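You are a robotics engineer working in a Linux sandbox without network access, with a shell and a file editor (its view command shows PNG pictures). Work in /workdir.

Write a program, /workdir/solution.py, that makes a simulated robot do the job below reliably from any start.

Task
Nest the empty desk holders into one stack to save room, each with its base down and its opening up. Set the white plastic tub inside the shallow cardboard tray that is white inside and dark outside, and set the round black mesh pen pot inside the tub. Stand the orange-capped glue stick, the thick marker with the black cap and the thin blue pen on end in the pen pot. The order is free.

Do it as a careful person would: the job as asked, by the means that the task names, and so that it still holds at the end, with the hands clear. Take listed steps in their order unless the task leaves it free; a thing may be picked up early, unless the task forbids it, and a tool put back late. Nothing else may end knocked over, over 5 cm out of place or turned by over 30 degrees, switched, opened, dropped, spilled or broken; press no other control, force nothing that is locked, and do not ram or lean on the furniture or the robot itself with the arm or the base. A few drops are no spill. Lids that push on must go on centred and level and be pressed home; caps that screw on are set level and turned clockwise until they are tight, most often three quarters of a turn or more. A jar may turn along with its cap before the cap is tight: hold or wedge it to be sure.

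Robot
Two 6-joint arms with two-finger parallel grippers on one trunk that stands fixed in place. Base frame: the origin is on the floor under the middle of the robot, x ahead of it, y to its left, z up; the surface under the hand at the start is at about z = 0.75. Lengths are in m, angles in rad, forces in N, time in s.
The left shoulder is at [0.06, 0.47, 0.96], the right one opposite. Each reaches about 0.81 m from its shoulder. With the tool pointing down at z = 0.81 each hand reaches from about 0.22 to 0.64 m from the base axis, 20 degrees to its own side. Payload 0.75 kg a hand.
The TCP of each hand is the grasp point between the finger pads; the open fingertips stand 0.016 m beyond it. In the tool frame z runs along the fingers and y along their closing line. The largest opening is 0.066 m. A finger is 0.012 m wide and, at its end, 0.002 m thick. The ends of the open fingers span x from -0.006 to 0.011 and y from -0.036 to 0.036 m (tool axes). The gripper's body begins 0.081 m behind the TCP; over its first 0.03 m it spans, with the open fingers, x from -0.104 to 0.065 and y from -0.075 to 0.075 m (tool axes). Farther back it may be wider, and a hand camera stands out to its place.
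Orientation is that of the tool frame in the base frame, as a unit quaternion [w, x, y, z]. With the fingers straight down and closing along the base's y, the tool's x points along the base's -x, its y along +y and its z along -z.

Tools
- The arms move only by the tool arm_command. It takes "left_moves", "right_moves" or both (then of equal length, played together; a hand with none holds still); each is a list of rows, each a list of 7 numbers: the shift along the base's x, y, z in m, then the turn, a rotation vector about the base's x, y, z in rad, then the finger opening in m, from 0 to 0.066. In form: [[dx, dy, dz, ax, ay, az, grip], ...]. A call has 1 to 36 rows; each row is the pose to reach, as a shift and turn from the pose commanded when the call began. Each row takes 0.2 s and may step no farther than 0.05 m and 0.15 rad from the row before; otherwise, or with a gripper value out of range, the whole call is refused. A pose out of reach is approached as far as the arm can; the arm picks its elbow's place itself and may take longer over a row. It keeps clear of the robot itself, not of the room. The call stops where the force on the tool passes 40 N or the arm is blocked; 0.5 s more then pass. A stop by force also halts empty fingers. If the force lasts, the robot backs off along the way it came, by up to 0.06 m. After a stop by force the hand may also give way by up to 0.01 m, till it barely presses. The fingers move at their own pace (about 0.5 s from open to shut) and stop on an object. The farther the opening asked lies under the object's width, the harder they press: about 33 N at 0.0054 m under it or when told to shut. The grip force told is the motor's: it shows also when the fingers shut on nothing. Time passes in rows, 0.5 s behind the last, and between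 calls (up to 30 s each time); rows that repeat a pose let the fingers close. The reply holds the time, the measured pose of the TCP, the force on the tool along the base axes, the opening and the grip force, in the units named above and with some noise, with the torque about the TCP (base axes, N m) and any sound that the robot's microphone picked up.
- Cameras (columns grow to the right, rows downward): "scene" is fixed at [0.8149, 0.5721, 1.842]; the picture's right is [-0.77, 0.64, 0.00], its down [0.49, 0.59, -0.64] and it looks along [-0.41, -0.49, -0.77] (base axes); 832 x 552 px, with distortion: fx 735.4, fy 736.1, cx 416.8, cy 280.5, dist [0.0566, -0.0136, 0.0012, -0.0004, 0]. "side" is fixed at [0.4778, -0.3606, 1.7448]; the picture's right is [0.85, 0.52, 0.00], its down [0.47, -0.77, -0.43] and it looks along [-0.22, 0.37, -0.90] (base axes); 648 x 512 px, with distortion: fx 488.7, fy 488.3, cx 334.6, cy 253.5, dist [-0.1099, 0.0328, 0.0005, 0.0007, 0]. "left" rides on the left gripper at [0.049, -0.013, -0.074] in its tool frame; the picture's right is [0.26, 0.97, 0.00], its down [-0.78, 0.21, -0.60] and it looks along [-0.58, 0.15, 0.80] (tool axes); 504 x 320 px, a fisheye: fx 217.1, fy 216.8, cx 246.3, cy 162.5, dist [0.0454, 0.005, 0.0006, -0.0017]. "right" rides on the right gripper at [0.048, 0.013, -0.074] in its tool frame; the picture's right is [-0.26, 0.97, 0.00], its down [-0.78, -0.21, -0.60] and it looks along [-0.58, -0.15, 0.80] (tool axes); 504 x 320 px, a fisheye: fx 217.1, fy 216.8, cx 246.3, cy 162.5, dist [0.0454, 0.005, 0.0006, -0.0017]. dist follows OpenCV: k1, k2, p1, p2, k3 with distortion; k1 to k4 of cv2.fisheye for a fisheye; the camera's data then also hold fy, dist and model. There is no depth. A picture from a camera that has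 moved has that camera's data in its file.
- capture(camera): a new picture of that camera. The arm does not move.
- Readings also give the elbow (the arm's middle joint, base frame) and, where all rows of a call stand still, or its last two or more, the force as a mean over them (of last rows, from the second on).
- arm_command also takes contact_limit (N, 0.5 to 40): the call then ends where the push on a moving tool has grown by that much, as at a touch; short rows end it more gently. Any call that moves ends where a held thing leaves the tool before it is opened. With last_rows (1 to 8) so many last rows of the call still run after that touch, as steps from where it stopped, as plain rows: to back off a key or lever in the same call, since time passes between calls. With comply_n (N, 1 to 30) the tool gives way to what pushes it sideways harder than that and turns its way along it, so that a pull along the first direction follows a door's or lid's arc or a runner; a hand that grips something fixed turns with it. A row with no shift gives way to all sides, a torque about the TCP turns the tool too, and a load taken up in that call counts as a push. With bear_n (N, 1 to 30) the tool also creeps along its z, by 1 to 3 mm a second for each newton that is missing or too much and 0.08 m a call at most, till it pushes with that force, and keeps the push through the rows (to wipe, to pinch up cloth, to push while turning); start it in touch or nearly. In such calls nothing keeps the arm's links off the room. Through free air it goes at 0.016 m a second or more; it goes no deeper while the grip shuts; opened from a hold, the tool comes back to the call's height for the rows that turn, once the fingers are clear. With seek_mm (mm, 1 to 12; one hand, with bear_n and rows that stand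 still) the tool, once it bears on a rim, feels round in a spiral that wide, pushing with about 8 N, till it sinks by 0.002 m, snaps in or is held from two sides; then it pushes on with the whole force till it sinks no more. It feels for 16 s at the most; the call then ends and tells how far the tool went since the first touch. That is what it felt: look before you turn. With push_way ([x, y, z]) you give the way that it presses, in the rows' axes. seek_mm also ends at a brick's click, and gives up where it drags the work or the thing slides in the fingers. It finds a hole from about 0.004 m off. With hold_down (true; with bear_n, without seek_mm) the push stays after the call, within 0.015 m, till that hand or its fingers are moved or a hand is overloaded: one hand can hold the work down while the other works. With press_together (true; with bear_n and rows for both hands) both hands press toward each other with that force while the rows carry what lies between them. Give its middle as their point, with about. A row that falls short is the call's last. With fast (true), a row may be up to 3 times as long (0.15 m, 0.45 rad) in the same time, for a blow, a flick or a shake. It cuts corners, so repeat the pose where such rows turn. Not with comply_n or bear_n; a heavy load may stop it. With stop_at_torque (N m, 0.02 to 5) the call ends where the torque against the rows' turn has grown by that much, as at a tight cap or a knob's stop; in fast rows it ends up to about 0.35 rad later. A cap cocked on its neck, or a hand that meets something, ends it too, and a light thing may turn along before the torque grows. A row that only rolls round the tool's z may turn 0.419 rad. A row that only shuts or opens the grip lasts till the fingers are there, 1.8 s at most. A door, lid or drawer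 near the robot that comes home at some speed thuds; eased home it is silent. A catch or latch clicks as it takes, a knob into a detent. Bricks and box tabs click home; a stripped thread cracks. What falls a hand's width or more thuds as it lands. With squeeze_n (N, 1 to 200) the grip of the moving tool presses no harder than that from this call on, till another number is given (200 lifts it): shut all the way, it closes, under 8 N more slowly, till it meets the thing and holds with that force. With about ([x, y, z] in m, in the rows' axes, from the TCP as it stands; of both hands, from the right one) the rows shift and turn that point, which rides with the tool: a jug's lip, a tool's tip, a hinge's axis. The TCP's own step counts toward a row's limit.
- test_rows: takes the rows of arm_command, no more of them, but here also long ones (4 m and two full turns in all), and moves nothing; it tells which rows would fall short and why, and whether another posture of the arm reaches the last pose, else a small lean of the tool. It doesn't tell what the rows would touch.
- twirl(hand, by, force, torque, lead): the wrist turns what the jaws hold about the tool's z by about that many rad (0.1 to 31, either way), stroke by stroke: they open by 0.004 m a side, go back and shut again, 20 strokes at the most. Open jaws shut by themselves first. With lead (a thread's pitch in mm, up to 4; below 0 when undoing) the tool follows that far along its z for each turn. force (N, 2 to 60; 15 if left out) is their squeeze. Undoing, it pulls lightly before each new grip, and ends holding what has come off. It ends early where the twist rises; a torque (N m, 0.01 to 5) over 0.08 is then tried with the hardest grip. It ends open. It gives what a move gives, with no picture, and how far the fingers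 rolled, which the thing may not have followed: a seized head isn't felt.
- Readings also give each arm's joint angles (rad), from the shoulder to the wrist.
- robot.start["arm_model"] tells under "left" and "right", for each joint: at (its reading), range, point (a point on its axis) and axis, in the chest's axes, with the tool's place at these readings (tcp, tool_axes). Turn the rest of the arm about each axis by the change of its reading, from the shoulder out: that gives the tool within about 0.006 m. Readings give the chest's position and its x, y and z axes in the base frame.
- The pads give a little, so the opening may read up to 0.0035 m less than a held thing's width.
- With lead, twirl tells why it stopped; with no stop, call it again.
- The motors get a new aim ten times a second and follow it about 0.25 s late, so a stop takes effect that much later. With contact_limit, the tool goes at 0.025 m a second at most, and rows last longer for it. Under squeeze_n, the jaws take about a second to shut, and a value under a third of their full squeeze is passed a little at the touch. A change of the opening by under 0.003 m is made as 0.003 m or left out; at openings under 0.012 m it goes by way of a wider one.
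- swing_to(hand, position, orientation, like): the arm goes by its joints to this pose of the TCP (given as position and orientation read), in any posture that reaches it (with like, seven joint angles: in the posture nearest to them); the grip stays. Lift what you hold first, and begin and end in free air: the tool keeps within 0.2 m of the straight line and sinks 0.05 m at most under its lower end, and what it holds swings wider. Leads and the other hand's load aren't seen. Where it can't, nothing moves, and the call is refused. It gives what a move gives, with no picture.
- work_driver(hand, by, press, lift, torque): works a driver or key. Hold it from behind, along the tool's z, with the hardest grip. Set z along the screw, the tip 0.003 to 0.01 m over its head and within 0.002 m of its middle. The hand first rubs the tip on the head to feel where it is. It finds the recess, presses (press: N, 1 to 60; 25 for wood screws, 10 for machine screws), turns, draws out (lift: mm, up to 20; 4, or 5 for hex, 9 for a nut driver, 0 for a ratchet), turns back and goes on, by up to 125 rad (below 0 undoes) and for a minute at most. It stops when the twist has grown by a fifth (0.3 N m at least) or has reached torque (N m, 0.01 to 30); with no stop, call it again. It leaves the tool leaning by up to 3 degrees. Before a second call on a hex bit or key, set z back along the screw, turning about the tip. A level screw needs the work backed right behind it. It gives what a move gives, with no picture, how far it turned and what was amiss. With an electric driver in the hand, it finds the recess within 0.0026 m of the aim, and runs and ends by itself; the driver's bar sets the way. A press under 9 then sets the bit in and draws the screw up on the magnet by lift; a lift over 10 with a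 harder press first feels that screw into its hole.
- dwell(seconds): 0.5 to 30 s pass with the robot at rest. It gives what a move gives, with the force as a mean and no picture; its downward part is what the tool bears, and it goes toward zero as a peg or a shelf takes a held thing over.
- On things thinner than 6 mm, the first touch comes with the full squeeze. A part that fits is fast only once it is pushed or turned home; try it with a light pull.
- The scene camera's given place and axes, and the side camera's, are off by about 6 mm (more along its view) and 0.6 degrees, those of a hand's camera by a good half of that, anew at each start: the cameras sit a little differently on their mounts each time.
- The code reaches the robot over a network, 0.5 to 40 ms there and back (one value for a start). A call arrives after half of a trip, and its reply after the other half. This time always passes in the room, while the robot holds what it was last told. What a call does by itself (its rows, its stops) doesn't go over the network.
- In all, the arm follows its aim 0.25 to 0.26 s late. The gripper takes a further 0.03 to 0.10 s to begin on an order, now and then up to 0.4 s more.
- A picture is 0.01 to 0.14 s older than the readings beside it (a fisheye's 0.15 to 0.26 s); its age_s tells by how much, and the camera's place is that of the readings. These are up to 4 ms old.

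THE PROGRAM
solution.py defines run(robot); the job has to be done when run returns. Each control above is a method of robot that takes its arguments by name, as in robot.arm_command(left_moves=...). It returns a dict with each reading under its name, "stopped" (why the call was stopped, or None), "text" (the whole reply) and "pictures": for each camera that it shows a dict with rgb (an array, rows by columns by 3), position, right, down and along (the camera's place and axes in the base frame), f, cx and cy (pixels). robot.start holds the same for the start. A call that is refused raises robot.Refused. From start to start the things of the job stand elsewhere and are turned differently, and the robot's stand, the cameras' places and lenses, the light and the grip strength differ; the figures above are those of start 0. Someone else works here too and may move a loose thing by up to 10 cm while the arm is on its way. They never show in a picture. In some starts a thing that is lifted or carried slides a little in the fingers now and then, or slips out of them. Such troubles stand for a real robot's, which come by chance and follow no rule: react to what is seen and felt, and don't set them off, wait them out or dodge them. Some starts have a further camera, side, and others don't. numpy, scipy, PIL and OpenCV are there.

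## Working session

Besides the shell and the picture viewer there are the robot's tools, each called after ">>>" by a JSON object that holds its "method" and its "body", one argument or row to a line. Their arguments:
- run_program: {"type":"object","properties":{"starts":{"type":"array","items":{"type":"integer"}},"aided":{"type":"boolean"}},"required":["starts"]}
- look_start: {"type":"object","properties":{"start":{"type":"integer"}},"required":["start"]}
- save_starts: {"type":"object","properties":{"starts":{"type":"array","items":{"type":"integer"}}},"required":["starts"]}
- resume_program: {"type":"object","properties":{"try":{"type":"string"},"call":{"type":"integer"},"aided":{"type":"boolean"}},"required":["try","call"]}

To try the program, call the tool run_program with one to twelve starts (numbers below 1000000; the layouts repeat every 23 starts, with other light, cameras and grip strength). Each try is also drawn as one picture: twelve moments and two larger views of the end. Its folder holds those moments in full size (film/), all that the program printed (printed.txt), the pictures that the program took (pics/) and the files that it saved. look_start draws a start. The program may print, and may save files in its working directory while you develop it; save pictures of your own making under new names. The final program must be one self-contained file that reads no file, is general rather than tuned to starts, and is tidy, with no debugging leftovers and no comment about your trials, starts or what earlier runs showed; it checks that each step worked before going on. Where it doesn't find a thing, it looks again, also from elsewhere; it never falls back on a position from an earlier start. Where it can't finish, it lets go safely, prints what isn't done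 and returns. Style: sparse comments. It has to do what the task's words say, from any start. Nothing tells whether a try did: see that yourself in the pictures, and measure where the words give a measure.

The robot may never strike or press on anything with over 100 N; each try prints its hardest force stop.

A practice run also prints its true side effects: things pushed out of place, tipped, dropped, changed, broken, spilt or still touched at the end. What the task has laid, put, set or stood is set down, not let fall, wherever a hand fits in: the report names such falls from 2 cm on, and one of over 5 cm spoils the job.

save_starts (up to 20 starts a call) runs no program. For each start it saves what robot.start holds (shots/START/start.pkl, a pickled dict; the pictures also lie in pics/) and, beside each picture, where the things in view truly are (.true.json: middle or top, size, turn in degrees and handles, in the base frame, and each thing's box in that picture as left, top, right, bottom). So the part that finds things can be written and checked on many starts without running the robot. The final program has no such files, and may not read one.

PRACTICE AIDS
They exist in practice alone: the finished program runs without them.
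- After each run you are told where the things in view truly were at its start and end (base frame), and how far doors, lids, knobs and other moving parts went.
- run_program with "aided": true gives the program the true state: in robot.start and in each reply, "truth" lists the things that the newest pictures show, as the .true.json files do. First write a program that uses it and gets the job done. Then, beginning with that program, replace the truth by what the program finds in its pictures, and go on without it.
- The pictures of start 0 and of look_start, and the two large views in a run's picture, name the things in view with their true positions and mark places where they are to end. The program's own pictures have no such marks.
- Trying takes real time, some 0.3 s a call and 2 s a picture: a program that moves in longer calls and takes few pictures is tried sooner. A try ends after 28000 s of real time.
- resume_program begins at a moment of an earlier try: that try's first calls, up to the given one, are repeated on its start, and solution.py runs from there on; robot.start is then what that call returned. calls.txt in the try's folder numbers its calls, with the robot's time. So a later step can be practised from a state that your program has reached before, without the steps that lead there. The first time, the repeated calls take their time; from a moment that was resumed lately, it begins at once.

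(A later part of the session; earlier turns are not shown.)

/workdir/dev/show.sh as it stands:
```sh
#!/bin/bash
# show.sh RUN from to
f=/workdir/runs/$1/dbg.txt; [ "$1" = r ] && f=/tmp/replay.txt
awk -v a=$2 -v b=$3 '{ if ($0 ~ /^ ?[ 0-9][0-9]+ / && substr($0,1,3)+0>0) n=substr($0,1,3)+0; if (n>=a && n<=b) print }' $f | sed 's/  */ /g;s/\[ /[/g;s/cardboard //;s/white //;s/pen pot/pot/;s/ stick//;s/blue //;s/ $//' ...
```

>>> {"method": "run_program", "body": {
  "starts": [101,102,103,104,105,106,107,108,109,111,112,113],
  "aided": true
}}

```text
start 101: the program ran to its end; ended at 625 s after 287 calls; force stops 0; side effects: none; picture: runs/017_start101/film.png
truly, at the start (base frame, m): white tub middle [0.42, -0.197, 0.8], turned 178.0 degrees; cardboard tray top [0.456, 0.002, 0.751], turned -92.0 degrees; pen pot middle [0.243, 0.333, 0.799], turned 82.0 degrees; white tub top [0.42, -0.197, 0.753], turned 178.0 degrees; glue stick middle [0.361, 0.303, 0.798], turned -109.0 degrees; pen pot top [0.243, 0.333, 0.754], turned 82.0 degrees; marker pen middle [0.593, 0.188, 0.759], turned -22.0 degrees; pen middle [0.441, 0.276, 0.755], turned 104.0 degrees; cardboard tray middle [0.448, 0.005, 0.773], turned -92.0 degrees; rubber stamp middle [0.503, 0.401, 0.789], turned -102.0 degrees; loose job slip middle [0.322, 0.504, 0.751], its own corners [[0.288, 0.559, 0.75], [0.281, 0.454, 0.75], [0.355, 0.449, 0.75], [0.362, 0.554, 0.75]], 100% lying open; ink pad middle [0.477, 0.511, 0.757], turned -90.0 degrees; ink pad lid middle [0.551, 0.511, 0.755], turned to 178.0 degrees (shut 0.0, open 178.0); slip pad middle [0.621, 0.297, 0.754], turned -87.0 degrees; paper scrap middle [0.426, -0.395, 0.752], turned 177.0 degrees
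truly, at the end (base frame, m): white tub middle [0.428, 0.005, 0.802], turned 177.0 degrees; cardboard tray top [0.456, 0.002, 0.751], turned -92.0 degrees; pen pot middle [0.385, 0.01, 0.804], turned 138.0 degrees; white tub top [0.428, 0.005, 0.754], turned 177.0 degrees; glue stick middle [0.387, -0.003, 0.807], turned -132.0 degrees; pen pot top [0.385, 0.01, 0.759], turned 138.0 degrees; marker pen middle [0.394, 0.028, 0.826], turned -120.0 degrees; pen middle [0.359, 0.021, 0.829], turned 134.0 degrees; loose job slip middle [0.322, 0.504, 0.751], its own corners [[0.288, 0.559, 0.75], [0.281, 0.454, 0.75], [0.355, 0.449, 0.75], [0.362, 0.554, 0.75]], 100% lying open; paper scrap middle [0.404, -0.44, 0.752], turned 158.0 degrees; paper scrap middle [0.423, -0.456, 0.751], turned -132.0 degrees; paper scrap middle [0.428, -0.433, 0.753], turned -173.0 degrees; ink pad middle [0.477, 0.511, 0.757], turned -90.0 degrees; paper scrap middle [0.426, -0.395, 0.752], turned 177.0 degrees; rubber stamp middle [0.503, 0.401, 0.789], turned -102.0 degrees; stapler arm middle [0.588, -0.537, 0.79], turned to -0.0 degrees (shut 0.0, open 5.0)
truly, parts that move: ink pad lid turns from 0 (shut) to 178 (open) degrees: 178 at the start, 178 to 178 on the way, 178 at the end; stapler arm turns from 0 (shut) to 5 (open) degrees: -0 at the start, -0 to -0 on the way, -0 at the end; staple carrier turns from 0 (shut) to 10 (open) degrees: -0 at the start, -0 to -0 on the way, -0 at the end; staple magazine slides from 0 (shut) to 60 (open) mm: 0 at the start, 0 to 0 on the way, 0 at the end; punch lever turns from 0 (shut) to 17 (open) degrees: -0 at the start, -0 to -0 on the way, -0 at the end; punch pins slides from 0 (shut) to 9 (open) mm: -0 at the start, -0 to -0 on the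 way, -0 at the end
Setback: the marker slipped out of the fingers.
Setback: the marker isn't where it was.

start 102: the program ran to its end; ended at 600 s after 274 calls; force stops 0; side effects: none; picture: runs/017_start102/film.png
truly, at the start (base frame, m): white tub middle [0.409, -0.273, 0.8], turned 172.0 degrees; cardboard tray top [0.421, 0.007, 0.751], turned 89.0 degrees; pen pot middle [0.311, 0.297, 0.799], turned -100.0 degrees; white tub top [0.409, -0.273, 0.753], turned 172.0 degrees; glue stick middle [0.388, 0.257, 0.798], turned 73.0 degrees; pen pot top [0.311, 0.297, 0.754], turned -100.0 degrees; marker pen middle [0.479, 0.18, 0.759], turned 177.0 degrees; pen middle [0.51, 0.27, 0.755], turned -63.0 degrees; rubber stamp middle [0.483, 0.385, 0.789], turned -101.0 degrees; cardboard tray middle [0.43, 0.004, 0.773], turned 89.0 degrees; ink pad middle [0.455, 0.494, 0.757], turned -89.0 degrees; loose job slip middle [0.299, 0.44, 0.751], its own corners [[0.265, 0.494, 0.75], [0.26, 0.39, 0.75], [0.334, 0.386, 0.75], [0.339, 0.491, 0.75]], 100% lying open; ink pad lid middle [0.529, 0.496, 0.755], turned to 178.0 degrees (shut 0.0, open 178.0); slip pad middle [0.602, 0.283, 0.754], turned -86.0 degrees; loose order slip middle [0.609, 0.421, 0.75], its own corners [[0.572, 0.473, 0.75], [0.572, 0.369, 0.75], [0.646, 0.369, 0.75], [0.646, 0.474, 0.75]], 100% lying open; letter tray middle [0.804, 0.396, 0.782], turned -178.0 degrees
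truly, at the end (base frame, m): white tub middle [0.413, 0.009, 0.802], turned 179.0 degrees; cardboard tray top [0.421, 0.007, 0.751], turned 89.0 degrees; pen pot middle [0.375, 0.013, 0.804], turned -77.0 degrees; white tub top [0.413, 0.009, 0.754], turned 179.0 degrees; glue stick middle [0.384, 0.008, 0.807], turned 46.0 degrees; pen pot top [0.375, 0.013, 0.759], turned -77.0 degrees; marker pen middle [0.357, 0.014, 0.826], turned -70.0 degrees; pen middle [0.375, 0.023, 0.829], turned 74.0 degrees; loose job slip middle [0.299, 0.44, 0.751], its own corners [[0.265, 0.494, 0.75], [0.26, 0.39, 0.75], [0.334, 0.386, 0.75], [0.339, 0.491, 0.75]], 100% lying open; paper scrap middle [0.398, -0.502, 0.752], turned 159.0 degrees; paper scrap middle [0.417, -0.518, 0.751], turned -131.0 degrees; paper scrap middle [0.422, -0.495, 0.753], turned -172.0 degrees; paper scrap middle [0.419, -0.457, 0.752], turned 178.0 degrees; ink pad middle [0.455, 0.494, 0.757], turned -89.0 degrees; rubber stamp middle [0.483, 0.385, 0.789], turned -101.0 degrees; ink pad lid middle [0.529, 0.496, 0.755], turned to 178.0 degrees (shut 0.0, open 178.0)
truly, parts that move: ink pad lid turns from 0 (shut) to 178 (open) degrees: 178 at the start, 178 to 178 on the way, 178 at the end; stapler arm turns from 0 (shut) to 5 (open) degrees: -0 at the start, -0 to -0 on the way, -0 at the end; staple carrier turns from 0 (shut) to 10 (open) degrees: -0 at the start, -0 to -0 on the way, -0 at the end; staple magazine slides from 0 (shut) to 60 (open) mm: 0 at the start, 0 to 0 on the way, 0 at the end; punch lever turns from 0 (shut) to 17 (open) degrees: -0 at the start, -0 to -0 on the way, -0 at the end

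start 103: the program ran to its end; ended at 554 s after 260 calls; force stops 0; side effects: none; picture: runs/017_start103/film.png
truly, at the start (base frame, m): white tub middle [0.427, -0.348, 0.8], turned -178.0 degrees; cardboard tray top [0.423, -0.097, 0.751], turned -88.0 degrees; pen pot middle [0.214, 0.208, 0.799], turned -90.0 degrees; white tub top [0.427, -0.348, 0.753], turned -178.0 degrees; glue stick middle [0.311, 0.157, 0.798], turned -113.0 degrees; pen pot top [0.214, 0.208, 0.754], turned -90.0 degrees; marker pen middle [0.541, 0.104, 0.759], turned -6.0 degrees; pen middle [0.336, 0.279, 0.755], turned -142.0 degrees; loose job slip middle [0.257, 0.395, 0.751], its own corners [[0.22, 0.447, 0.75], [0.22, 0.342, 0.75], [0.294, 0.342, 0.75], [0.294, 0.447, 0.75]], 100% lying open; paper scrap middle [0.4, -0.542, 0.752], turned 162.0 degrees; ink pad middle [0.411, 0.412, 0.757], turned -86.0 degrees; paper scrap middle [0.418, -0.495, 0.752], turned -179.0 degrees; paper scrap middle [0.424, -0.534, 0.753], turned -169.0 degrees; paper scrap middle [0.42, -0.557, 0.751], turned -128.0 degrees; rubber stamp middle [0.445, 0.304, 0.789], turned -98.0 degrees; ink pad lid middle [0.485, 0.417, 0.755], turned to 178.0 degrees (shut 0.0, open 178.0)
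truly, at the end (base frame, m): white tub middle [0.373, -0.063, 0.802], turned -177.0 degrees; cardboard tray top [0.424, -0.098, 0.751], turned -88.0 degrees; pen pot middle [0.335, -0.07, 0.804], turned -144.0 degrees; white tub top [0.373, -0.063, 0.754], turned -177.0 degrees; glue stick middle [0.342, -0.082, 0.807], turned -159.0 degrees; pen pot top [0.335, -0.07, 0.759], turned -144.0 degrees; marker pen middle [0.328, -0.051, 0.826], turned -147.0 degrees; pen middle [0.327, -0.065, 0.817], turned -173.0 degrees; paper scrap middle [0.4, -0.542, 0.752], turned 162.0 degrees; paper scrap middle [0.418, -0.495, 0.752], turned -179.0 degrees; paper scrap middle [0.424, -0.534, 0.753], turned -169.0 degrees; paper scrap middle [0.42, -0.557, 0.751], turned -128.0 degrees; loose job slip middle [0.257, 0.395, 0.751], its own corners [[0.22, 0.447, 0.75], [0.22, 0.342, 0.75], [0.294, 0.342, 0.75], [0.294, 0.447, 0.75]], 100% lying open; ink pad middle [0.411, 0.412, 0.757], turned -86.0 degrees; ink pad lid middle [0.485, 0.417, 0.755], turned to 178.0 degrees (shut 0.0, open 178.0); rubber stamp middle [0.445, 0.304, 0.789], turned -98.0 degrees
truly, parts that move: ink pad lid turns from 0 (shut) to 178 (open) degrees: 178 at the start, 178 to 178 on the way, 178 at the end; stapler arm turns from 0 (shut) to 5 (open) degrees: -0 at the start, -0 to -0 on the way, -0 at the end; staple carrier turns from 0 (shut) to 10 (open) degrees: -0 at the start, -0 to -0 on the way, -0 at the end; punch lever turns from 0 (shut) to 17 (open) degrees: -0 at the start, -0 to -0 on the way, -0 at the end; punch pins slides from 0 (shut) to 9 (open) mm: -0 at the start, -0 to -0 on the way, -0 at the end
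Setback: the marker isn't where it was.

start 104: the program ran to its end; ended at 573 s after 264 calls; force stops 0; side effects: none; picture: runs/017_start104/film.png
truly, at the start (base frame, m): white tub middle [0.397, -0.293, 0.8], turned 178.0 degrees; cardboard tray top [0.436, -0.094, 0.751], turned -92.0 degrees; pen pot middle [0.325, 0.151, 0.799], turned 59.0 degrees; white tub top [0.397, -0.293, 0.753], turned 178.0 degrees; glue stick middle [0.459, 0.078, 0.798], turned -10.0 degrees; pen pot top [0.325, 0.151, 0.754], turned 59.0 degrees; marker pen middle [0.565, 0.076, 0.759], turned -5.0 degrees; pen middle [0.354, 0.304, 0.755], turned -123.0 degrees; cardboard tray middle [0.428, -0.091, 0.773], turned -92.0 degrees; rubber stamp middle [0.488, 0.304, 0.789], turned -102.0 degrees; slip pad middle [0.604, 0.199, 0.754], turned -87.0 degrees; ink pad middle [0.463, 0.414, 0.757], turned -90.0 degrees; loose job slip middle [0.309, 0.444, 0.751], its own corners [[0.277, 0.499, 0.75], [0.268, 0.394, 0.75], [0.342, 0.388, 0.75], [0.35, 0.493, 0.75]], 100% lying open
truly, at the end (base frame, m): white tub middle [0.391, -0.054, 0.802], turned 177.0 degrees; cardboard tray top [0.436, -0.094, 0.751], turned -93.0 degrees; pen pot middle [0.353, -0.055, 0.804], turned 72.0 degrees; glue stick middle [0.363, -0.075, 0.807], turned -27.0 degrees; pen pot top [0.353, -0.055, 0.759], turned 72.0 degrees; marker pen middle [0.357, -0.044, 0.826], turned -117.0 degrees; pen middle [0.359, -0.056, 0.817], turned -161.0 degrees; paper scrap middle [0.38, -0.501, 0.752], turned 157.0 degrees; loose job slip middle [0.309, 0.444, 0.751], its own corners [[0.277, 0.499, 0.75], [0.268, 0.394, 0.75], [0.342, 0.388, 0.75], [0.35, 0.493, 0.75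]], 100% lying open; paper scrap middle [0.398, -0.518, 0.751], turned -133.0 degrees; paper scrap middle [0.404, -0.495, 0.753], turned -173.0 degrees; paper scrap middle [0.402, -0.456, 0.752], turned 176.0 degrees; ink pad middle [0.463, 0.414, 0.757], turned -90.0 degrees; stapler arm middle [0.563, -0.601, 0.79], turned to -0.0 degrees (shut 0.0, open 5.0); staple carrier middle [0.563, -0.602, 0.778], turned to -0.0 degrees (shut 0.0, open 10.0); staple magazine middle [0.563, -0.585, 0.774], slid to 0.0 (shut 0.0, open 0.06)
truly, parts that move: ink pad lid turns from 0 (shut) to 178 (open) degrees: 178 at the start, 178 to 178 on the way, 178 at the end; stapler arm turns from 0 (shut) to 5 (open) degrees: -0 at the start, -0 to -0 on the way, -0 at the end; staple carrier turns from 0 (shut) to 10 (open) degrees: -0 at the start, -0 to -0 on the way, -0 at the end; staple magazine slides from 0 (shut) to 60 (open) mm: 0 at the start, 0 to 0 on the way, 0 at the end; punch lever turns from 0 (shut) to 17 (open) degrees: -0 at the start, -0 to -0 on the way, -0 at the end; punch pins slides from 0 (shut) to 9 (open) mm: -0 at the start, -0 to -0 on the way, -0 at the end
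Setback: the marker isn't where it was.

start 105: the program ran to its end; ended at 655 s after 294 calls; force stops 0; side effects: none; picture: runs/017_start105/film.png
truly, at the start (base frame, m): white tub middle [0.472, -0.224, 0.8], turned -163.0 degrees; cardboard tray top [0.421, 0.043, 0.751], turned -83.0 degrees; pen pot middle [0.222, 0.354, 0.799], turned -135.0 degrees; white tub top [0.472, -0.224, 0.753], turned -163.0 degrees; glue stick middle [0.253, 0.188, 0.798], turned -126.0 degrees; pen pot top [0.222, 0.354, 0.754], turned -135.0 degrees; marker pen middle [0.453, 0.261, 0.759], turned 118.0 degrees; pen middle [0.402, 0.367, 0.755], turned -178.0 degrees; rubber stamp middle [0.407, 0.444, 0.789], turned -93.0 degrees; ink pad middle [0.364, 0.548, 0.757], turned -81.0 degrees; ink pad lid middle [0.438, 0.56, 0.755], turned to 178.0 degrees (shut 0.0, open 178.0); loose order slip middle [0.523, 0.526, 0.75], its own corners [[0.479, 0.573, 0.75], [0.494, 0.469, 0.75], [0.567, 0.48, 0.75], [0.553, 0.584, 0.75]], 100% lying open; loose job slip middle [0.214, 0.504, 0.751], its own corners [[0.172, 0.553, 0.75], [0.181, 0.448, 0.75], [0.255, 0.455, 0.75], [0.246, 0.559, 0.75]], 100% lying open; slip pad middle [0.539, 0.359, 0.754], turned -78.0 degrees; paper scrap middle [0.459, -0.43, 0.751], turned -123.0 degrees; paper scrap middle [0.438, -0.417, 0.752], turned 167.0 degrees
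truly, at the end (base frame, m): white tub middle [0.375, 0.042, 0.802], turned -171.0 degrees; cardboard tray top [0.421, 0.043, 0.751], turned -83.0 degrees; pen pot middle [0.376, 0.043, 0.804], turned -105.0 degrees; white tub top [0.375, 0.042, 0.754], turned -171.0 degrees; glue stick middle [0.378, 0.055, 0.807], turned -74.0 degrees; pen pot top [0.376, 0.043, 0.759], turned -105.0 degrees; marker pen middle [0.377, 0.018, 0.826], turned -30.0 degrees; pen middle [0.362, 0.02, 0.828], turned -78.0 degrees; rubber stamp middle [0.407, 0.444, 0.789], turned -93.0 degrees; ink pad middle [0.364, 0.548, 0.757], turned -81.0 degrees; loose job slip middle [0.214, 0.504, 0.751], its own corners [[0.172, 0.553, 0.75], [0.181, 0.448, 0.75], [0.255, 0.455, 0.75], [0.246, 0.559, 0.75]], 100% lying open; ink pad lid middle [0.438, 0.56, 0.755], turned to 178.0 degrees (shut 0.0, open 178.0); paper scrap middle [0.438, -0.417, 0.752], turned 167.0 degrees; paper scrap middle [0.459, -0.43, 0.751], turned -123.0 degrees; paper scrap middle [0.461, -0.407, 0.753], turned -164.0 degrees; paper scrap middle [0.453, -0.369, 0.752], turned -174.0 degrees
truly, parts that move: ink pad lid turns from 0 (shut) to 178 (open) degrees: 178 at the start, 178 to 178 on the way, 178 at the end; punch lever turns from 0 (shut) to 17 (open) degrees: -0 at the start, -0 to -0 on the way, -0 at the end; stapler arm turns from 0 (shut) to 5 (open) degrees: -0 at the start, -0 to -0 on the way, -0 at the end; staple carrier turns from 0 (shut) to 10 (open) degrees: -0 at the start, -0 to -0 on the way, -0 at the end; punch pins slides from 0 (shut) to 9 (open) mm: -0 at the start, -0 to -0 on the way, -0 at the end; staple magazine slides from 0 (shut) to 60 (open) mm: 0 at the start, 0 to 0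 on the way, 0 at the end
Setback: the marker isn't where it was.
Setback: the blue pen slipped out of the fingers.

start 106: the program ran to its end; ended at 526 s after 245 calls; force stops 0; side effects: none; picture: runs/017_start106/film.png
truly, at the start (base frame, m): white tub middle [0.425, -0.259, 0.8], turned -180.0 degrees; cardboard tray top [0.454, -0.059, 0.751], turned -90.0 degrees; pen pot middle [0.239, 0.192, 0.799], turned -114.0 degrees; white tub top [0.425, -0.259, 0.753], turned -180.0 degrees; glue stick middle [0.409, 0.143, 0.798], turned -137.0 degrees; pen pot top [0.239, 0.192, 0.754], turned -114.0 degrees; marker pen middle [0.547, 0.144, 0.759], turned 7.0 degrees; pen middle [0.435, 0.229, 0.755], turned -141.0 degrees; rubber stamp middle [0.487, 0.341, 0.789], turned -100.0 degrees; cardboard tray middle [0.445, -0.056, 0.773], turned -90.0 degrees; loose job slip middle [0.302, 0.428, 0.751], its own corners [[0.266, 0.481, 0.75], [0.263, 0.376, 0.75], [0.337, 0.374, 0.75], [0.34, 0.479, 0.75]], 100% lying open; slip pad middle [0.608, 0.242, 0.754], turned -85.0 degrees; ink pad middle [0.456, 0.45, 0.757], turned -88.0 degrees; ink pad lid middle [0.531, 0.453, 0.755], turned to 178.0 degrees (shut 0.0, open 178.0); loose order slip middle [0.612, 0.414, 0.75], its own corners [[0.573, 0.466, 0.75], [0.576, 0.361, 0.75], [0.65, 0.362, 0.75], [0.647, 0.467, 0.75]], 100% lying open
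truly, at the end (base frame, m): white tub middle [0.41, -0.021, 0.802], turned 179.0 degrees; cardboard tray top [0.454, -0.059, 0.751], turned -90.0 degrees; pen pot middle [0.371, -0.021, 0.804], turned -91.0 degrees; white tub top [0.41, -0.021, 0.754], turned 179.0 degrees; glue stick middle [0.374, -0.034, 0.807], turned -180.0 degrees; pen pot top [0.371, -0.021, 0.759], turned -91.0 degrees; marker pen middle [0.354, -0.016, 0.826], turned -129.0 degrees; pen middle [0.39, -0.029, 0.824], turned -74.0 degrees; loose job slip middle [0.302, 0.428, 0.751], its own corners [[0.266, 0.481, 0.75], [0.263, 0.376, 0.75], [0.337, 0.374, 0.75], [0.34, 0.479, 0.75]], 100% lying open; paper scrap middle [0.417, -0.513, 0.752], turned 160.0 degrees; paper scrap middle [0.437, -0.529, 0.751], turned -130.0 degrees; paper scrap middle [0.441, -0.506, 0.753], turned -171.0 degrees; paper scrap middle [0.437, -0.467, 0.752], turned 179.0 degrees; ink pad middle [0.456, 0.45, 0.757], turned -88.0 degrees; rubber stamp middle [0.487, 0.341, 0.789], turned -100.0 degrees; ink pad lid middle [0.531, 0.453, 0.755], turned to 178.0 degrees (shut 0.0, open 178.0)
truly, parts that move: ink pad lid turns from 0 (shut) to 178 (open) degrees: 178 at the start, 178 to 178 on the way, 178 at the end; stapler arm turns from 0 (shut) to 5 (open) degrees: -0 at the start, -0 to -0 on the way, -0 at the end; staple magazine slides from 0 (shut) to 60 (open) mm: 0 at the start, 0 to 0 on the way, 0 at the end; staple carrier turns from 0 (shut) to 10 (open) degrees: -0 at the start, -0 to -0 on the way, -0 at the end; punch lever turns from 0 (shut) to 17 (open) degrees: -0 at the start, -0 to -0 on the way, -0 at the end; punch pins slides from 0 (shut) to 9 (open) mm: -0 at the start, -0 to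 -0 on the way, -0 at the end

start 107: the program ran to its end; ended at 549 s after 254 calls; force stops 0; side effects: none; picture: runs/017_start107/film.png
truly, at the start (base frame, m): white tub middle [0.489, -0.259, 0.8], turned -12.0 degrees; cardboard tray top [0.504, -0.007, 0.751], turned -92.0 degrees; pen pot middle [0.255, 0.238, 0.799], turned -158.0 degrees; white tub top [0.489, -0.259, 0.753], turned -12.0 degrees; glue stick middle [0.427, 0.307, 0.798], turned 91.0 degrees; pen pot top [0.255, 0.238, 0.754], turned -158.0 degrees; marker pen middle [0.633, 0.164, 0.759], turned 174.0 degrees; pen middle [0.518, 0.252, 0.755], turned 140.0 degrees; loose job slip middle [0.369, 0.472, 0.751], its own corners [[0.336, 0.527, 0.75], [0.329, 0.422, 0.75], [0.403, 0.417, 0.75], [0.41, 0.522, 0.75]], 100% lying open; rubber stamp middle [0.552, 0.392, 0.789], turned -102.0 degrees; cardboard tray middle [0.496, -0.004, 0.773], turned -92.0 degrees; ink pad middle [0.525, 0.501, 0.757], turned -90.0 degrees; slip pad middle [0.669, 0.288, 0.754], turned -87.0 degrees; ink pad lid middle [0.6, 0.502, 0.755], turned to 178.0 degrees (shut 0.0, open 178.0); loose order slip middle [0.679, 0.448, 0.75], its own corners [[0.643, 0.501, 0.75], [0.641, 0.396, 0.75], [0.715, 0.395, 0.75], [0.717, 0.5, 0.75]], 100% lying open
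truly, at the end (base frame, m): white tub middle [0.456, -0.001, 0.802], turned -2.0 degrees; cardboard tray top [0.504, -0.007, 0.751], turned -92.0 degrees; pen pot middle [0.424, 0.004, 0.804], turned 166.0 degrees; white tub top [0.456, -0.001, 0.754], turned -2.0 degrees; glue stick middle [0.432, -0.005, 0.807], turned 53.0 degrees; marker pen middle [0.408, 0.018, 0.826], turned 150.0 degrees; pen middle [0.415, 0.006, 0.818], turned -144.0 degrees; loose job slip middle [0.369, 0.472, 0.751], its own corners [[0.336, 0.527, 0.75], [0.329, 0.422, 0.75], [0.403, 0.417, 0.75], [0.41, 0.522, 0.75]], 100% lying open; paper scrap middle [0.451, -0.472, 0.752], turned 158.0 degrees; paper scrap middle [0.47, -0.488, 0.751], turned -132.0 degrees; paper scrap middle [0.476, -0.466, 0.753], turned -173.0 degrees; paper scrap middle [0.473, -0.427, 0.752], turned 177.0 degrees; ink pad middle [0.525, 0.501, 0.757], turned -90.0 degrees; rubber stamp middle [0.552, 0.392, 0.789], turned -102.0 degrees; ink pad lid middle [0.6, 0.502, 0.755], turned to 178.0 degrees (shut 0.0, open 178.0)
truly, parts that move: ink pad lid turns from 0 (shut) to 178 (open) degrees: 178 at the start, 178 to 178 on the way, 178 at the end; stapler arm turns from 0 (shut) to 5 (open) degrees: -0 at the start, -0 to -0 on the way, -0 at the end; staple carrier turns from 0 (shut) to 10 (open) degrees: -0 at the start, -0 to -0 on the way, -0 at the end; staple magazine slides from 0 (shut) to 60 (open) mm: 0 at the start, 0 to 0 on the way, 0 at the end; punch lever turns from 0 (shut) to 17 (open) degrees: -0 at the start, -0 to -0 on the way, -0 at the end; punch pins slides from 0 (shut) to 9 (open) mm: -0 at the start, -0 to -0 on the way, -0 at the end
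Setback: the white tub isn't where it was.

start 108: the program ran to its end; ended at 647 s after 283 calls; force stops 0; side effects: none; picture: runs/017_start108/film.png
truly, at the start (base frame, m): white tub middle [0.474, -0.259, 0.8], turned 163.0 degrees; cardboard tray top [0.494, 0.006, 0.751], turned -89.0 degrees; pen pot middle [0.378, 0.231, 0.799], turned 176.0 degrees; white tub top [0.474, -0.259, 0.753], turned 163.0 degrees; glue stick middle [0.423, 0.323, 0.798], turned 21.0 degrees; pen pot top [0.378, 0.231, 0.754], turned 176.0 degrees; marker pen middle [0.533, 0.233, 0.759], turned 100.0 degrees; pen middle [0.476, 0.345, 0.755], turned 88.0 degrees; paper scrap middle [0.479, -0.49, 0.751], turned -130.0 degrees; paper scrap middle [0.46, -0.474, 0.752], turned 161.0 degrees; paper scrap middle [0.484, -0.467, 0.753], turned -170.0 degrees; third printed page middle [0.339, -0.869, 0.75], its own corners [[0.447, -0.691, 0.75], [0.231, -0.691, 0.75], [0.231, -1.047, 0.754], [0.447, -1.047, 0.752]], 100% lying open; second printed page middle [0.341, -0.87, 0.751], its own corners [[0.451, -0.693, 0.75], [0.235, -0.691, 0.75], [0.232, -1.047, 0.754], [0.448, -1.049, 0.752]], 100% lying open; first printed page middle [0.34, -0.872, 0.751], its own corners [[0.449, -0.694, 0.751], [0.233, -0.693, 0.751], [0.232, -1.049, 0.755], [0.448, -1.05, 0.753]], 100% lying open; paper scrap middle [0.479, -0.428, 0.752], turned 179.0 degrees; stapler arm middle [0.648, -0.564, 0.79], turned to -0.0 degrees (shut 0.0, open 5.0)
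truly, at the end (base frame, m): white tub middle [0.448, 0.009, 0.802], turned -178.0 degrees; cardboard tray top [0.494, 0.006, 0.751], turned -89.0 degrees; pen pot middle [0.413, 0.007, 0.804], turned 137.0 degrees; white tub top [0.448, 0.009, 0.754], turned -178.0 degrees; glue stick middle [0.414, -0.005, 0.807], turned 7.0 degrees; pen pot top [0.413, 0.007, 0.759], turned 137.0 degrees; marker pen middle [0.411, 0.025, 0.826], turned -83.0 degrees; pen middle [0.396, -0.007, 0.822], turned 116.0 degrees; loose job slip middle [0.339, 0.466, 0.751], its own corners [[0.303, 0.519, 0.75], [0.301, 0.414, 0.75], [0.375, 0.412, 0.75], [0.377, 0.517, 0.75]], 100% lying open; paper scrap middle [0.46, -0.474, 0.752], turned 161.0 degrees; ink pad middle [0.494, 0.515, 0.757], turned -87.0 degrees; paper scrap middle [0.479, -0.49, 0.751], turned -130.0 degrees; paper scrap middle [0.484, -0.467, 0.753], turned -170.0 degrees; paper scrap middle [0.479, -0.428, 0.752], turned 179.0 degrees; rubber stamp middle [0.525, 0.406, 0.789], turned -99.0 degrees; ink pad lid middle [0.568, 0.518, 0.755], turned to 178.0 degrees (shut 0.0, open 178.0)
truly, parts that move: stapler arm turns from 0 (shut) to 5 (open) degrees: -0 at the start, -0 to -0 on the way, -0 at the end; ink pad lid turns from 0 (shut) to 178 (open) degrees: 178 at the start, 178 to 178 on the way, 178 at the end; staple magazine slides from 0 (shut) to 60 (open) mm: 0 at the start, 0 to 0 on the way, 0 at the end; staple carrier turns from 0 (shut) to 10 (open) degrees: -0 at the start, -0 to -0 on the way, -0 at the end; punch lever turns from 0 (shut) to 17 (open) degrees: -0 at the start, -0 to -0 on the way, -0 at the end

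start 109: the program ran to its end; ended at 558 s after 259 calls; force stops 0; side effects: none; picture: runs/017_start109/film.png
truly, at the start (base frame, m): white tub middle [0.426, -0.28, 0.8], turned 169.0 degrees; cardboard tray top [0.424, -0.022, 0.751], turned -91.0 degrees; pen pot middle [0.318, 0.217, 0.799], turned -112.0 degrees; white tub top [0.426, -0.28, 0.753], turned 169.0 degrees; glue stick middle [0.451, 0.174, 0.798], turned -158.0 degrees; pen pot top [0.318, 0.217, 0.754], turned -112.0 degrees; marker pen middle [0.571, 0.172, 0.759], turned -4.0 degrees; pen middle [0.329, 0.318, 0.755], turned -23.0 degrees; rubber stamp middle [0.468, 0.377, 0.789], turned -101.0 degrees; loose job slip middle [0.284, 0.433, 0.751], its own corners [[0.25, 0.488, 0.75], [0.244, 0.383, 0.75], [0.318, 0.379, 0.75], [0.324, 0.483, 0.75]], 100% lying open; cardboard tray middle [0.416, -0.019, 0.773], turned -91.0 degrees; slip pad middle [0.586, 0.274, 0.754], turned -86.0 degrees; ink pad middle [0.441, 0.487, 0.757], turned -89.0 degrees; ink pad lid middle [0.515, 0.488, 0.755], turned to 178.0 degrees (shut 0.0, open 178.0); loose order slip middle [0.594, 0.411, 0.75], its own corners [[0.557, 0.464, 0.75], [0.557, 0.359, 0.75], [0.631, 0.358, 0.75], [0.631, 0.463, 0.75]], 100% lying open
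truly, at the end (base frame, m): white tub middle [0.396, -0.018, 0.802], turned -180.0 degrees; cardboard tray top [0.424, -0.022, 0.751], turned -91.0 degrees; pen pot middle [0.358, -0.025, 0.804], turned -149.0 degrees; white tub top [0.396, -0.018, 0.754], turned -180.0 degrees; glue stick middle [0.36, -0.042, 0.807], turned 158.0 degrees; pen pot top [0.358, -0.025, 0.759], turned -149.0 degrees; marker pen middle [0.363, -0.006, 0.826], turned -22.0 degrees; pen middle [0.343, -0.047, 0.827], turned -71.0 degrees; paper scrap middle [0.375, -0.51, 0.752], turned 159.0 degrees; loose job slip middle [0.284, 0.433, 0.751], its own corners [[0.25, 0.488, 0.75], [0.244, 0.383, 0.75], [0.318, 0.379, 0.75], [0.324, 0.483, 0.75]], 100% lying open; paper scrap middle [0.394, -0.526, 0.751], turned -132.0 degrees; paper scrap middle [0.399, -0.504, 0.753], turned -172.0 degrees; paper scrap middle [0.396, -0.465, 0.752], turned 178.0 degrees; ink pad middle [0.441, 0.487, 0.757], turned -89.0 degrees; rubber stamp middle [0.468, 0.377, 0.789], turned -101.0 degrees; ink pad lid middle [0.515, 0.488, 0.755], turned to 178.0 degrees (shut 0.0, open 178.0)
truly, parts that move: ink pad lid turns from 0 (shut) to 178 (open) degrees: 178 at the start, 178 to 178 on the way, 178 at the end; stapler arm turns from 0 (shut) to 5 (open) degrees: -0 at the start, -0 to -0 on the way, -0 at the end; staple carrier turns from 0 (shut) to 10 (open) degrees: -0 at the start, -0 to -0 on the way, -0 at the end; punch lever turns from 0 (shut) to 17 (open) degrees: -0 at the start, -0 to -0 on the way, -0 at the end; punch pins slides from 0 (shut) to 9 (open) mm: -0 at the start, -0 to -0 on the way, -0 at the end
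Setback: the marker isn't where it was.

start 111: the program ran to its end; ended at 814 s after 340 calls; force stops 0; side effects: none; picture: runs/017_start111/film.png
truly, at the start (base frame, m): white tub middle [0.405, -0.237, 0.8], turned -180.0 degrees; cardboard tray top [0.434, -0.037, 0.751], turned -90.0 degrees; pen pot middle [0.337, 0.176, 0.799], turned -6.0 degrees; white tub top [0.405, -0.237, 0.753], turned -180.0 degrees; glue stick middle [0.423, 0.228, 0.798], turned 121.0 degrees; pen pot top [0.337, 0.176, 0.754], turned -6.0 degrees; marker pen middle [0.563, 0.146, 0.759], turned 7.0 degrees; pen middle [0.328, 0.312, 0.755], turned 142.0 degrees; rubber stamp middle [0.466, 0.364, 0.789], turned -100.0 degrees; ink pad middle [0.435, 0.472, 0.757], turned -88.0 degrees; loose job slip middle [0.28, 0.456, 0.751], its own corners [[0.245, 0.51, 0.75], [0.242, 0.405, 0.75], [0.316, 0.403, 0.75], [0.319, 0.508, 0.75]], 100% lying open; slip pad middle [0.587, 0.264, 0.754], turned -85.0 degrees; ink pad lid middle [0.509, 0.475, 0.755], turned to 178.0 degrees (shut 0.0, open 178.0); loose order slip middle [0.59, 0.443, 0.75], its own corners [[0.552, 0.495, 0.75], [0.555, 0.39, 0.75], [0.629, 0.392, 0.75], [0.626, 0.497, 0.75]], 100% lying open; cardboard tray middle [0.425, -0.034, 0.773], turned -90.0 degrees
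truly, at the end (base frame, m): white tub middle [0.388, -0.034, 0.802], turned 179.0 degrees; cardboard tray top [0.434, -0.037, 0.751], turned -90.0 degrees; pen pot middle [0.352, -0.035, 0.804], turned -43.0 degrees; white tub top [0.388, -0.034, 0.754], turned 179.0 degrees; glue stick middle [0.356, -0.048, 0.807], turned 98.0 degrees; pen pot top [0.352, -0.035, 0.759], turned -43.0 degrees; marker pen middle [0.347, -0.018, 0.826], turned -106.0 degrees; pen middle [0.372, -0.049, 0.826], turned -93.0 degrees; loose job slip middle [0.28, 0.456, 0.751], its own corners [[0.245, 0.51, 0.75], [0.242, 0.405, 0.75], [0.316, 0.403, 0.75], [0.319, 0.508, 0.75]], 100% lying open; paper scrap middle [0.399, -0.484, 0.752], turned 160.0 degrees; ink pad middle [0.435, 0.472, 0.757], turned -88.0 degrees; paper scrap middle [0.418, -0.499, 0.751], turned -130.0 degrees; paper scrap middle [0.423, -0.477, 0.753], turned -170.0 degrees; paper scrap middle [0.418, -0.438, 0.752], turned 179.0 degrees; rubber stamp middle [0.466, 0.364, 0.789], turned -100.0 degrees; ink pad lid middle [0.509, 0.475, 0.755], turned to 178.0 degrees (shut 0.0, open 178.0)
truly, parts that move: ink pad lid turns from 0 (shut) to 178 (open) degrees: 178 at the start, 178 to 178 on the way, 178 at the end; stapler arm turns from 0 (shut) to 5 (open) degrees: -0 at the start, -0 to -0 on the way, -0 at the end; staple carrier turns from 0 (shut) to 10 (open) degrees: -0 at the start, -0 to -0 on the way, -0 at the end; staple magazine slides from 0 (shut) to 60 (open) mm: 0 at the start, 0 to 0 on the way, 0 at the end; punch lever turns from 0 (shut) to 17 (open) degrees: -0 at the start, -0 to -0 on the way, -0 at the end; punch pins slides from 0 (shut) to 9 (open) mm: -0 at the start, -0 to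 -0 on the way, -0 at the end
Setback: the fingers missed the white tub.
Setback: the blue pen wasn't found.

start 112: the program ran to its end; ended at 507 s after 241 calls; force stops 0; side effects: none; picture: runs/017_start112/film.png
truly, at the start (base frame, m): white tub middle [0.474, -0.262, 0.8], turned -11.0 degrees; cardboard tray top [0.497, -0.009, 0.751], turned -89.0 degrees; pen pot middle [0.244, 0.254, 0.799], turned -140.0 degrees; white tub top [0.474, -0.262, 0.753], turned -11.0 degrees; glue stick middle [0.448, 0.153, 0.798], turned -154.0 degrees; pen pot top [0.244, 0.254, 0.754], turned -140.0 degrees; marker pen middle [0.527, 0.283, 0.759], turned 35.0 degrees; pen middle [0.393, 0.34, 0.755], turned 84.0 degrees; rubber stamp middle [0.525, 0.392, 0.789], turned -99.0 degrees; loose job slip middle [0.339, 0.472, 0.751], its own corners [[0.303, 0.525, 0.75], [0.301, 0.42, 0.75], [0.375, 0.419, 0.75], [0.377, 0.524, 0.75]], 100% lying open; cardboard tray middle [0.489, -0.006, 0.773], turned -89.0 degrees; ink pad middle [0.493, 0.5, 0.757], turned -87.0 degrees; ink pad lid middle [0.567, 0.504, 0.755], turned to 178.0 degrees (shut 0.0, open 178.0); slip pad middle [0.647, 0.294, 0.754], turned -84.0 degrees; loose order slip middle [0.649, 0.463, 0.75], its own corners [[0.61, 0.514, 0.75], [0.614, 0.409, 0.75], [0.688, 0.412, 0.75], [0.684, 0.517, 0.75]], 100% lying open
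truly, at the end (base frame, m): white tub middle [0.45, -0.006, 0.802], turned 1.0 degrees; cardboard tray top [0.497, -0.009, 0.751], turned -89.0 degrees; pen pot middle [0.412, -0.01, 0.804], turned -99.0 degrees; white tub top [0.45, -0.006, 0.754], turned 1.0 degrees; glue stick middle [0.425, -0.021, 0.807], turned -148.0 degrees; pen pot top [0.412, -0.01, 0.759], turned -99.0 degrees; marker pen middle [0.403, -0.011, 0.827], turned 85.0 degrees; pen middle [0.402, 0.002, 0.819], turned 23.0 degrees; loose job slip middle [0.339, 0.472, 0.751], its own corners [[0.303, 0.525, 0.75], [0.301, 0.42, 0.75], [0.375, 0.419, 0.75], [0.377, 0.524, 0.75]], 100% lying open; paper scrap middle [0.467, -0.467, 0.752], turned 161.0 degrees; ink pad middle [0.493, 0.5, 0.757], turned -87.0 degrees; paper scrap middle [0.487, -0.482, 0.751], turned -129.0 degrees; paper scrap middle [0.491, -0.459, 0.753], turned -170.0 degrees; paper scrap middle [0.487, -0.421, 0.752], turned 180.0 degrees; rubber stamp middle [0.525, 0.392, 0.789], turned -99.0 degrees; ink pad lid middle [0.567, 0.504, 0.755], turned to 178.0 degrees (shut 0.0, open 178.0)
truly, parts that move: ink pad lid turns from 0 (shut) to 178 (open) degrees: 178 at the start, 178 to 178 on the way, 178 at the end; stapler arm turns from 0 (shut) to 5 (open) degrees: -0 at the start, -0 to -0 on the way, -0 at the end; staple magazine slides from 0 (shut) to 60 (open) mm: 0 at the start, 0 to 0 on the way, 0 at the end; staple carrier turns from 0 (shut) to 10 (open) degrees: -0 at the start, -0 to -0 on the way, -0 at the end; punch lever turns from 0 (shut) to 17 (open) degrees: -0 at the start, -0 to -0 on the way, -0 at the end; punch pins slides from 0 (shut) to 9 (open) mm: -0 at the start, -0 to -0 on the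 way, -0 at the end

start 113: the program ran to its end; ended at 604 s after 229 calls; force stops 0; side effects: pen pot tipped; picture: runs/017_start113/film.png
truly, at the start (base frame, m): white tub middle [0.396, -0.232, 0.8], turned 177.0 degrees; cardboard tray top [0.438, -0.034, 0.751], turned -93.0 degrees; pen pot middle [0.284, 0.286, 0.799], turned -136.0 degrees; white tub top [0.396, -0.232, 0.753], turned 177.0 degrees; glue stick middle [0.407, 0.287, 0.798], turned 12.0 degrees; pen pot top [0.284, 0.286, 0.754], turned -136.0 degrees; marker pen middle [0.548, 0.131, 0.759], turned -12.0 degrees; pen middle [0.457, 0.224, 0.755], turned 3.0 degrees; cardboard tray middle [0.43, -0.031, 0.773], turned -93.0 degrees; rubber stamp middle [0.497, 0.363, 0.789], turned -103.0 degrees; loose job slip middle [0.316, 0.423, 0.751], its own corners [[0.284, 0.479, 0.75], [0.274, 0.374, 0.75], [0.347, 0.367, 0.75], [0.357, 0.472, 0.75]], 100% lying open; ink pad middle [0.474, 0.474, 0.757], turned -91.0 degrees; slip pad middle [0.611, 0.256, 0.754], turned -88.0 degrees; ink pad lid middle [0.548, 0.472, 0.755], turned to 178.0 degrees (shut 0.0, open 178.0)
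truly, at the end (base frame, m): white tub middle [0.391, -0.024, 0.802], turned 177.0 degrees; cardboard tray top [0.438, -0.034, 0.751], turned -93.0 degrees; pen pot middle [0.4, 0.326, 0.789], turned -61.0 degrees; white tub top [0.391, -0.024, 0.754], turned 177.0 degrees; glue stick middle [0.489, 0.268, 0.763], turned -100.0 degrees; pen pot top [0.361, 0.304, 0.789], turned -61.0 degrees; marker pen middle [0.548, 0.131, 0.759], turned -12.0 degrees; pen middle [0.458, 0.228, 0.755], turned 8.0 degrees; paper scrap middle [0.37, -0.523, 0.752], turned 157.0 degrees; paper scrap middle [0.394, -0.517, 0.753], turned -174.0 degrees; paper scrap middle [0.388, -0.54, 0.751], turned -134.0 degrees; paper scrap middle [0.393, -0.479, 0.752], turned 175.0 degrees; loose job slip middle [0.316, 0.423, 0.751], its own corners [[0.284, 0.479, 0.75], [0.274, 0.374, 0.75], [0.347, 0.367, 0.75], [0.357, 0.472, 0.75]], 100% lying open; ink pad middle [0.474, 0.474, 0.757], turned -91.0 degrees; stapler arm middle [0.551, -0.626, 0.79], turned to -0.0 degrees (shut 0.0, open 5.0); rubber stamp middle [0.497, 0.363, 0.789], turned -103.0 degrees
truly, parts that move: ink pad lid turns from 0 (shut) to 178 (open) degrees: 178 at the start, 178 to 178 on the way, 178 at the end; stapler arm turns from 0 (shut) to 5 (open) degrees: -0 at the start, -0 to -0 on the way, -0 at the end; staple magazine slides from 0 (shut) to 60 (open) mm: 0 at the start, 0 to 0 on the way, 0 at the end; staple carrier turns from 0 (shut) to 10 (open) degrees: -0 at the start, -0 to -0 on the way, -0 at the end
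Setback: the pen pot slipped out of the fingers.
Setback: the pen pot slipped out of the fingers.
Setback: the pen pot isn't where it was.
Setback: the pen pot isn't where it was.
Setback: the fingers missed the pen pot.
Setback: the pen pot isn't where it was.
Setback: the pen pot is out of reach.
Setback: the pen pot is out of reach.
Setback: the pen pot is out of reach.
Setback: the pen pot is out of reach.
Setback: the pen pot is out of reach.
Setback: the pen pot is out of reach.
Not done: the pen pot isn't seen in the white tub.
Not done: the glue stick isn't seen in the pen pot.
Not done: the marker isn't seen in the pen pot.
Not done: the blue pen isn't seen in the pen pot.
```

```bash
cd /workdir; dev/show.sh 017_start113 68 230 140 | grep -v " go \|tray\|tub " | head -120
```

```text
 73 fetch === pot
 73 best_grasp 1.0 [266 253 840] h-42 t11 camlow
 75 track True pot @[288 283 800] lean 0 sup 0.61/0.88 err [4 -3 1] tilt 0
 75 best_grasp 1.5 [262 253 841] h-41 t12 camlow
 76 slide l [262 253 879] h-41 t12 camlow e[1 2 0] 0.0d w46.0
 77 track True pot @[287 283 799] lean 0 sup 0.57/0.81 err [3 -3 0] tilt 0
 77 best_grasp 1.1 [262 253 841] h-42 t12 camlow
 78 slide l [262 253 871] h-42 t12 camlow e[0 -2 -1] 0.2d w46.0
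 80 advance l [262 253 841] h-42 t12 camlow e[-1 -1 -1] 0.4d w46.0 lag[0, -1]
 82 STOP stopped in row 6 (left hand): the held thing left the tool; the commanded pose is now the measured one
 83 TROUBLE slide the pot slipped out of the fingers
 83 find pot
 93 seek True pot @[254 261 799] lean 0 sup 2.86/4.00 err [4 -2 0] tilt 0
 93 find pot @[254 261 799] lean 0 sup 2.86/4.00 err [4 -2 0] tilt 0
 93 fetch === pot
 93 best_grasp 1.0 [282 288 840] h-46 t12 camlow
 95 track True pot @[254 262 799] lean 0 sup 0.55/0.75 err [4 -1 0] tilt 0
 95 best_grasp 1.2 [281 290 841] h-46 t12 camlow
 96 slide l [281 290 879] h-46 t12 camlow e[1 0 -1] 0.2d w45.8
 97 track True pot @[254 262 799] lean 0 sup 0.58/0.75 err [4 -1 0] tilt 0
 97 best_grasp 1.0 [281 290 841] h-45 t12 camlow
 98 slide l [281 290 871] h-45 t12 camlow e[0 -1 0] 0.4d w45.8
100 advance l [281 290 841] h-45 t12 camlow e[-1 0 0] 0.3d w45.8 lag[-1, 0]
102 slide l [281 290 880] h-46 t12 camlow e[-1 1 0] 0.4d w3.4
104 STOP stopped in row 4 (left hand): the held thing left the tool; the commanded pose is now the measured one
105 find pot
114 seek True pot @[365 368 789] lean 90 sup 1.50/3.15 err [3 -6 -1] tilt 90
114 find pot @[365 368 789] lean 90 sup 1.50/3.15 err [3 -6 -1] tilt 90
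114 fetch === pot
114 best_grasp 2.5 [419 378 817] h-113 t66 camhi
116 track True pot @[363 389 790] lean 90 sup 0.54/0.85 err [1 15 0] tilt 90
117 TROUBLE fetch the pot isn't where it was
117 find pot
125 seek True pot @[375 369 790] lean 90 sup 1.57/3.19 err [13 -5 0] tilt 90
125 find pot @[375 369 790] lean 90 sup 1.57/3.19 err [13 -5 0] tilt 90
125 fetch === pot
125 best_grasp 3.9 [359 310 790] h35 t42 camhi
127 track False pot @[375 369 790] lean 90 sup 0.11/0.39 err [13 -5 0] tilt 90
128 TROUBLE fetch the pot isn't where it was
128 find pot
136 seek True pot @[366 369 790] lean 90 sup 2.01/3.65 err [4 -5 0] tilt 90
136 find pot @[366 369 790] lean 90 sup 2.01/3.65 err [4 -5 0] tilt 90
136 fetch === pot
136 best_grasp 2.4 [420 379 817] h-112 t65 camhi
138 track True pot @[366 370 790] lean 90 sup 0.34/0.57 err [4 -4 0] tilt 90
138 best_grasp 2.8 [419 382 818] h-110 t65 camhi
139 slide l [401 401 845] h-110 t65 camhi e[1 0 1] 0.4d w45.8
140 track True pot @[369 368 789] lean 90 sup 0.33/0.52 err [-2 4 -1] tilt 90
140 best_grasp 2.8 [422 381 817] h-108 t65 camhi
141 slide l [407 396 838] h-108 t65 camhi e[-1 1 -1] 0.4d w45.8
143 advance l [422 381 817] h-108 t65 camhi e[2 0 2] 0.6d w46.4 lag[0, 2]
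146 TROUBLE fetch the fingers missed the pot
146 find pot
154 seek False pot @[369 368 789] lean 90 sup 0.31/3.85 err [-31 42 0] tilt 90
186 seek True pot @[434 174 795] lean 85 sup 3.48/6.54 err [34 -152 6] tilt 90
186 find pot @[434 174 795] lean 85 sup 3.48/6.54 err [34 -152 6] tilt 90
186 fetch === pot
186 best_grasp 18.4 [400 219 818] h-131 t56 camhi (3s)
186 best_grasp None
188 track False pot @[434 174 795] lean 85 sup 0.00/0.32 err [34 -152 6] tilt 90
189 TROUBLE fetch the pot isn't where it was
189 find pot
197 seek False pot @[434 174 795] lean 85 sup 0.56/3.01 err [34 -152 6] tilt 90
229 seek True pot @[444 174 787] lean 85 sup 3.63/6.58 err [44 -152 -2] tilt 90
229 find pot @[444 174 787] lean 85 sup 3.63/6.58 err [44 -152 -2] tilt 90
229 fetch === pot
229 best_grasp None
229 best_grasp None
229 TROUBLE fetch the pot is out of reach
229 fetch === pot
229 best_grasp None
229 best_grasp None
229 TROUBLE fetch the pot is out of reach
229 fetch === pot
229 best_grasp None
229 best_grasp None
229 TROUBLE fetch the pot is out of reach
229 fetch === pot
229 best_grasp None
229 best_grasp None
229 TROUBLE fetch the pot is out of reach
229 fetch === pot
229 best_grasp None
229 best_grasp None
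229 TROUBLE fetch the pot is out of reach
229 fetch === pot
229 best_grasp None
229 best_grasp None
229 TROUBLE fetch the pot is out of reach
```

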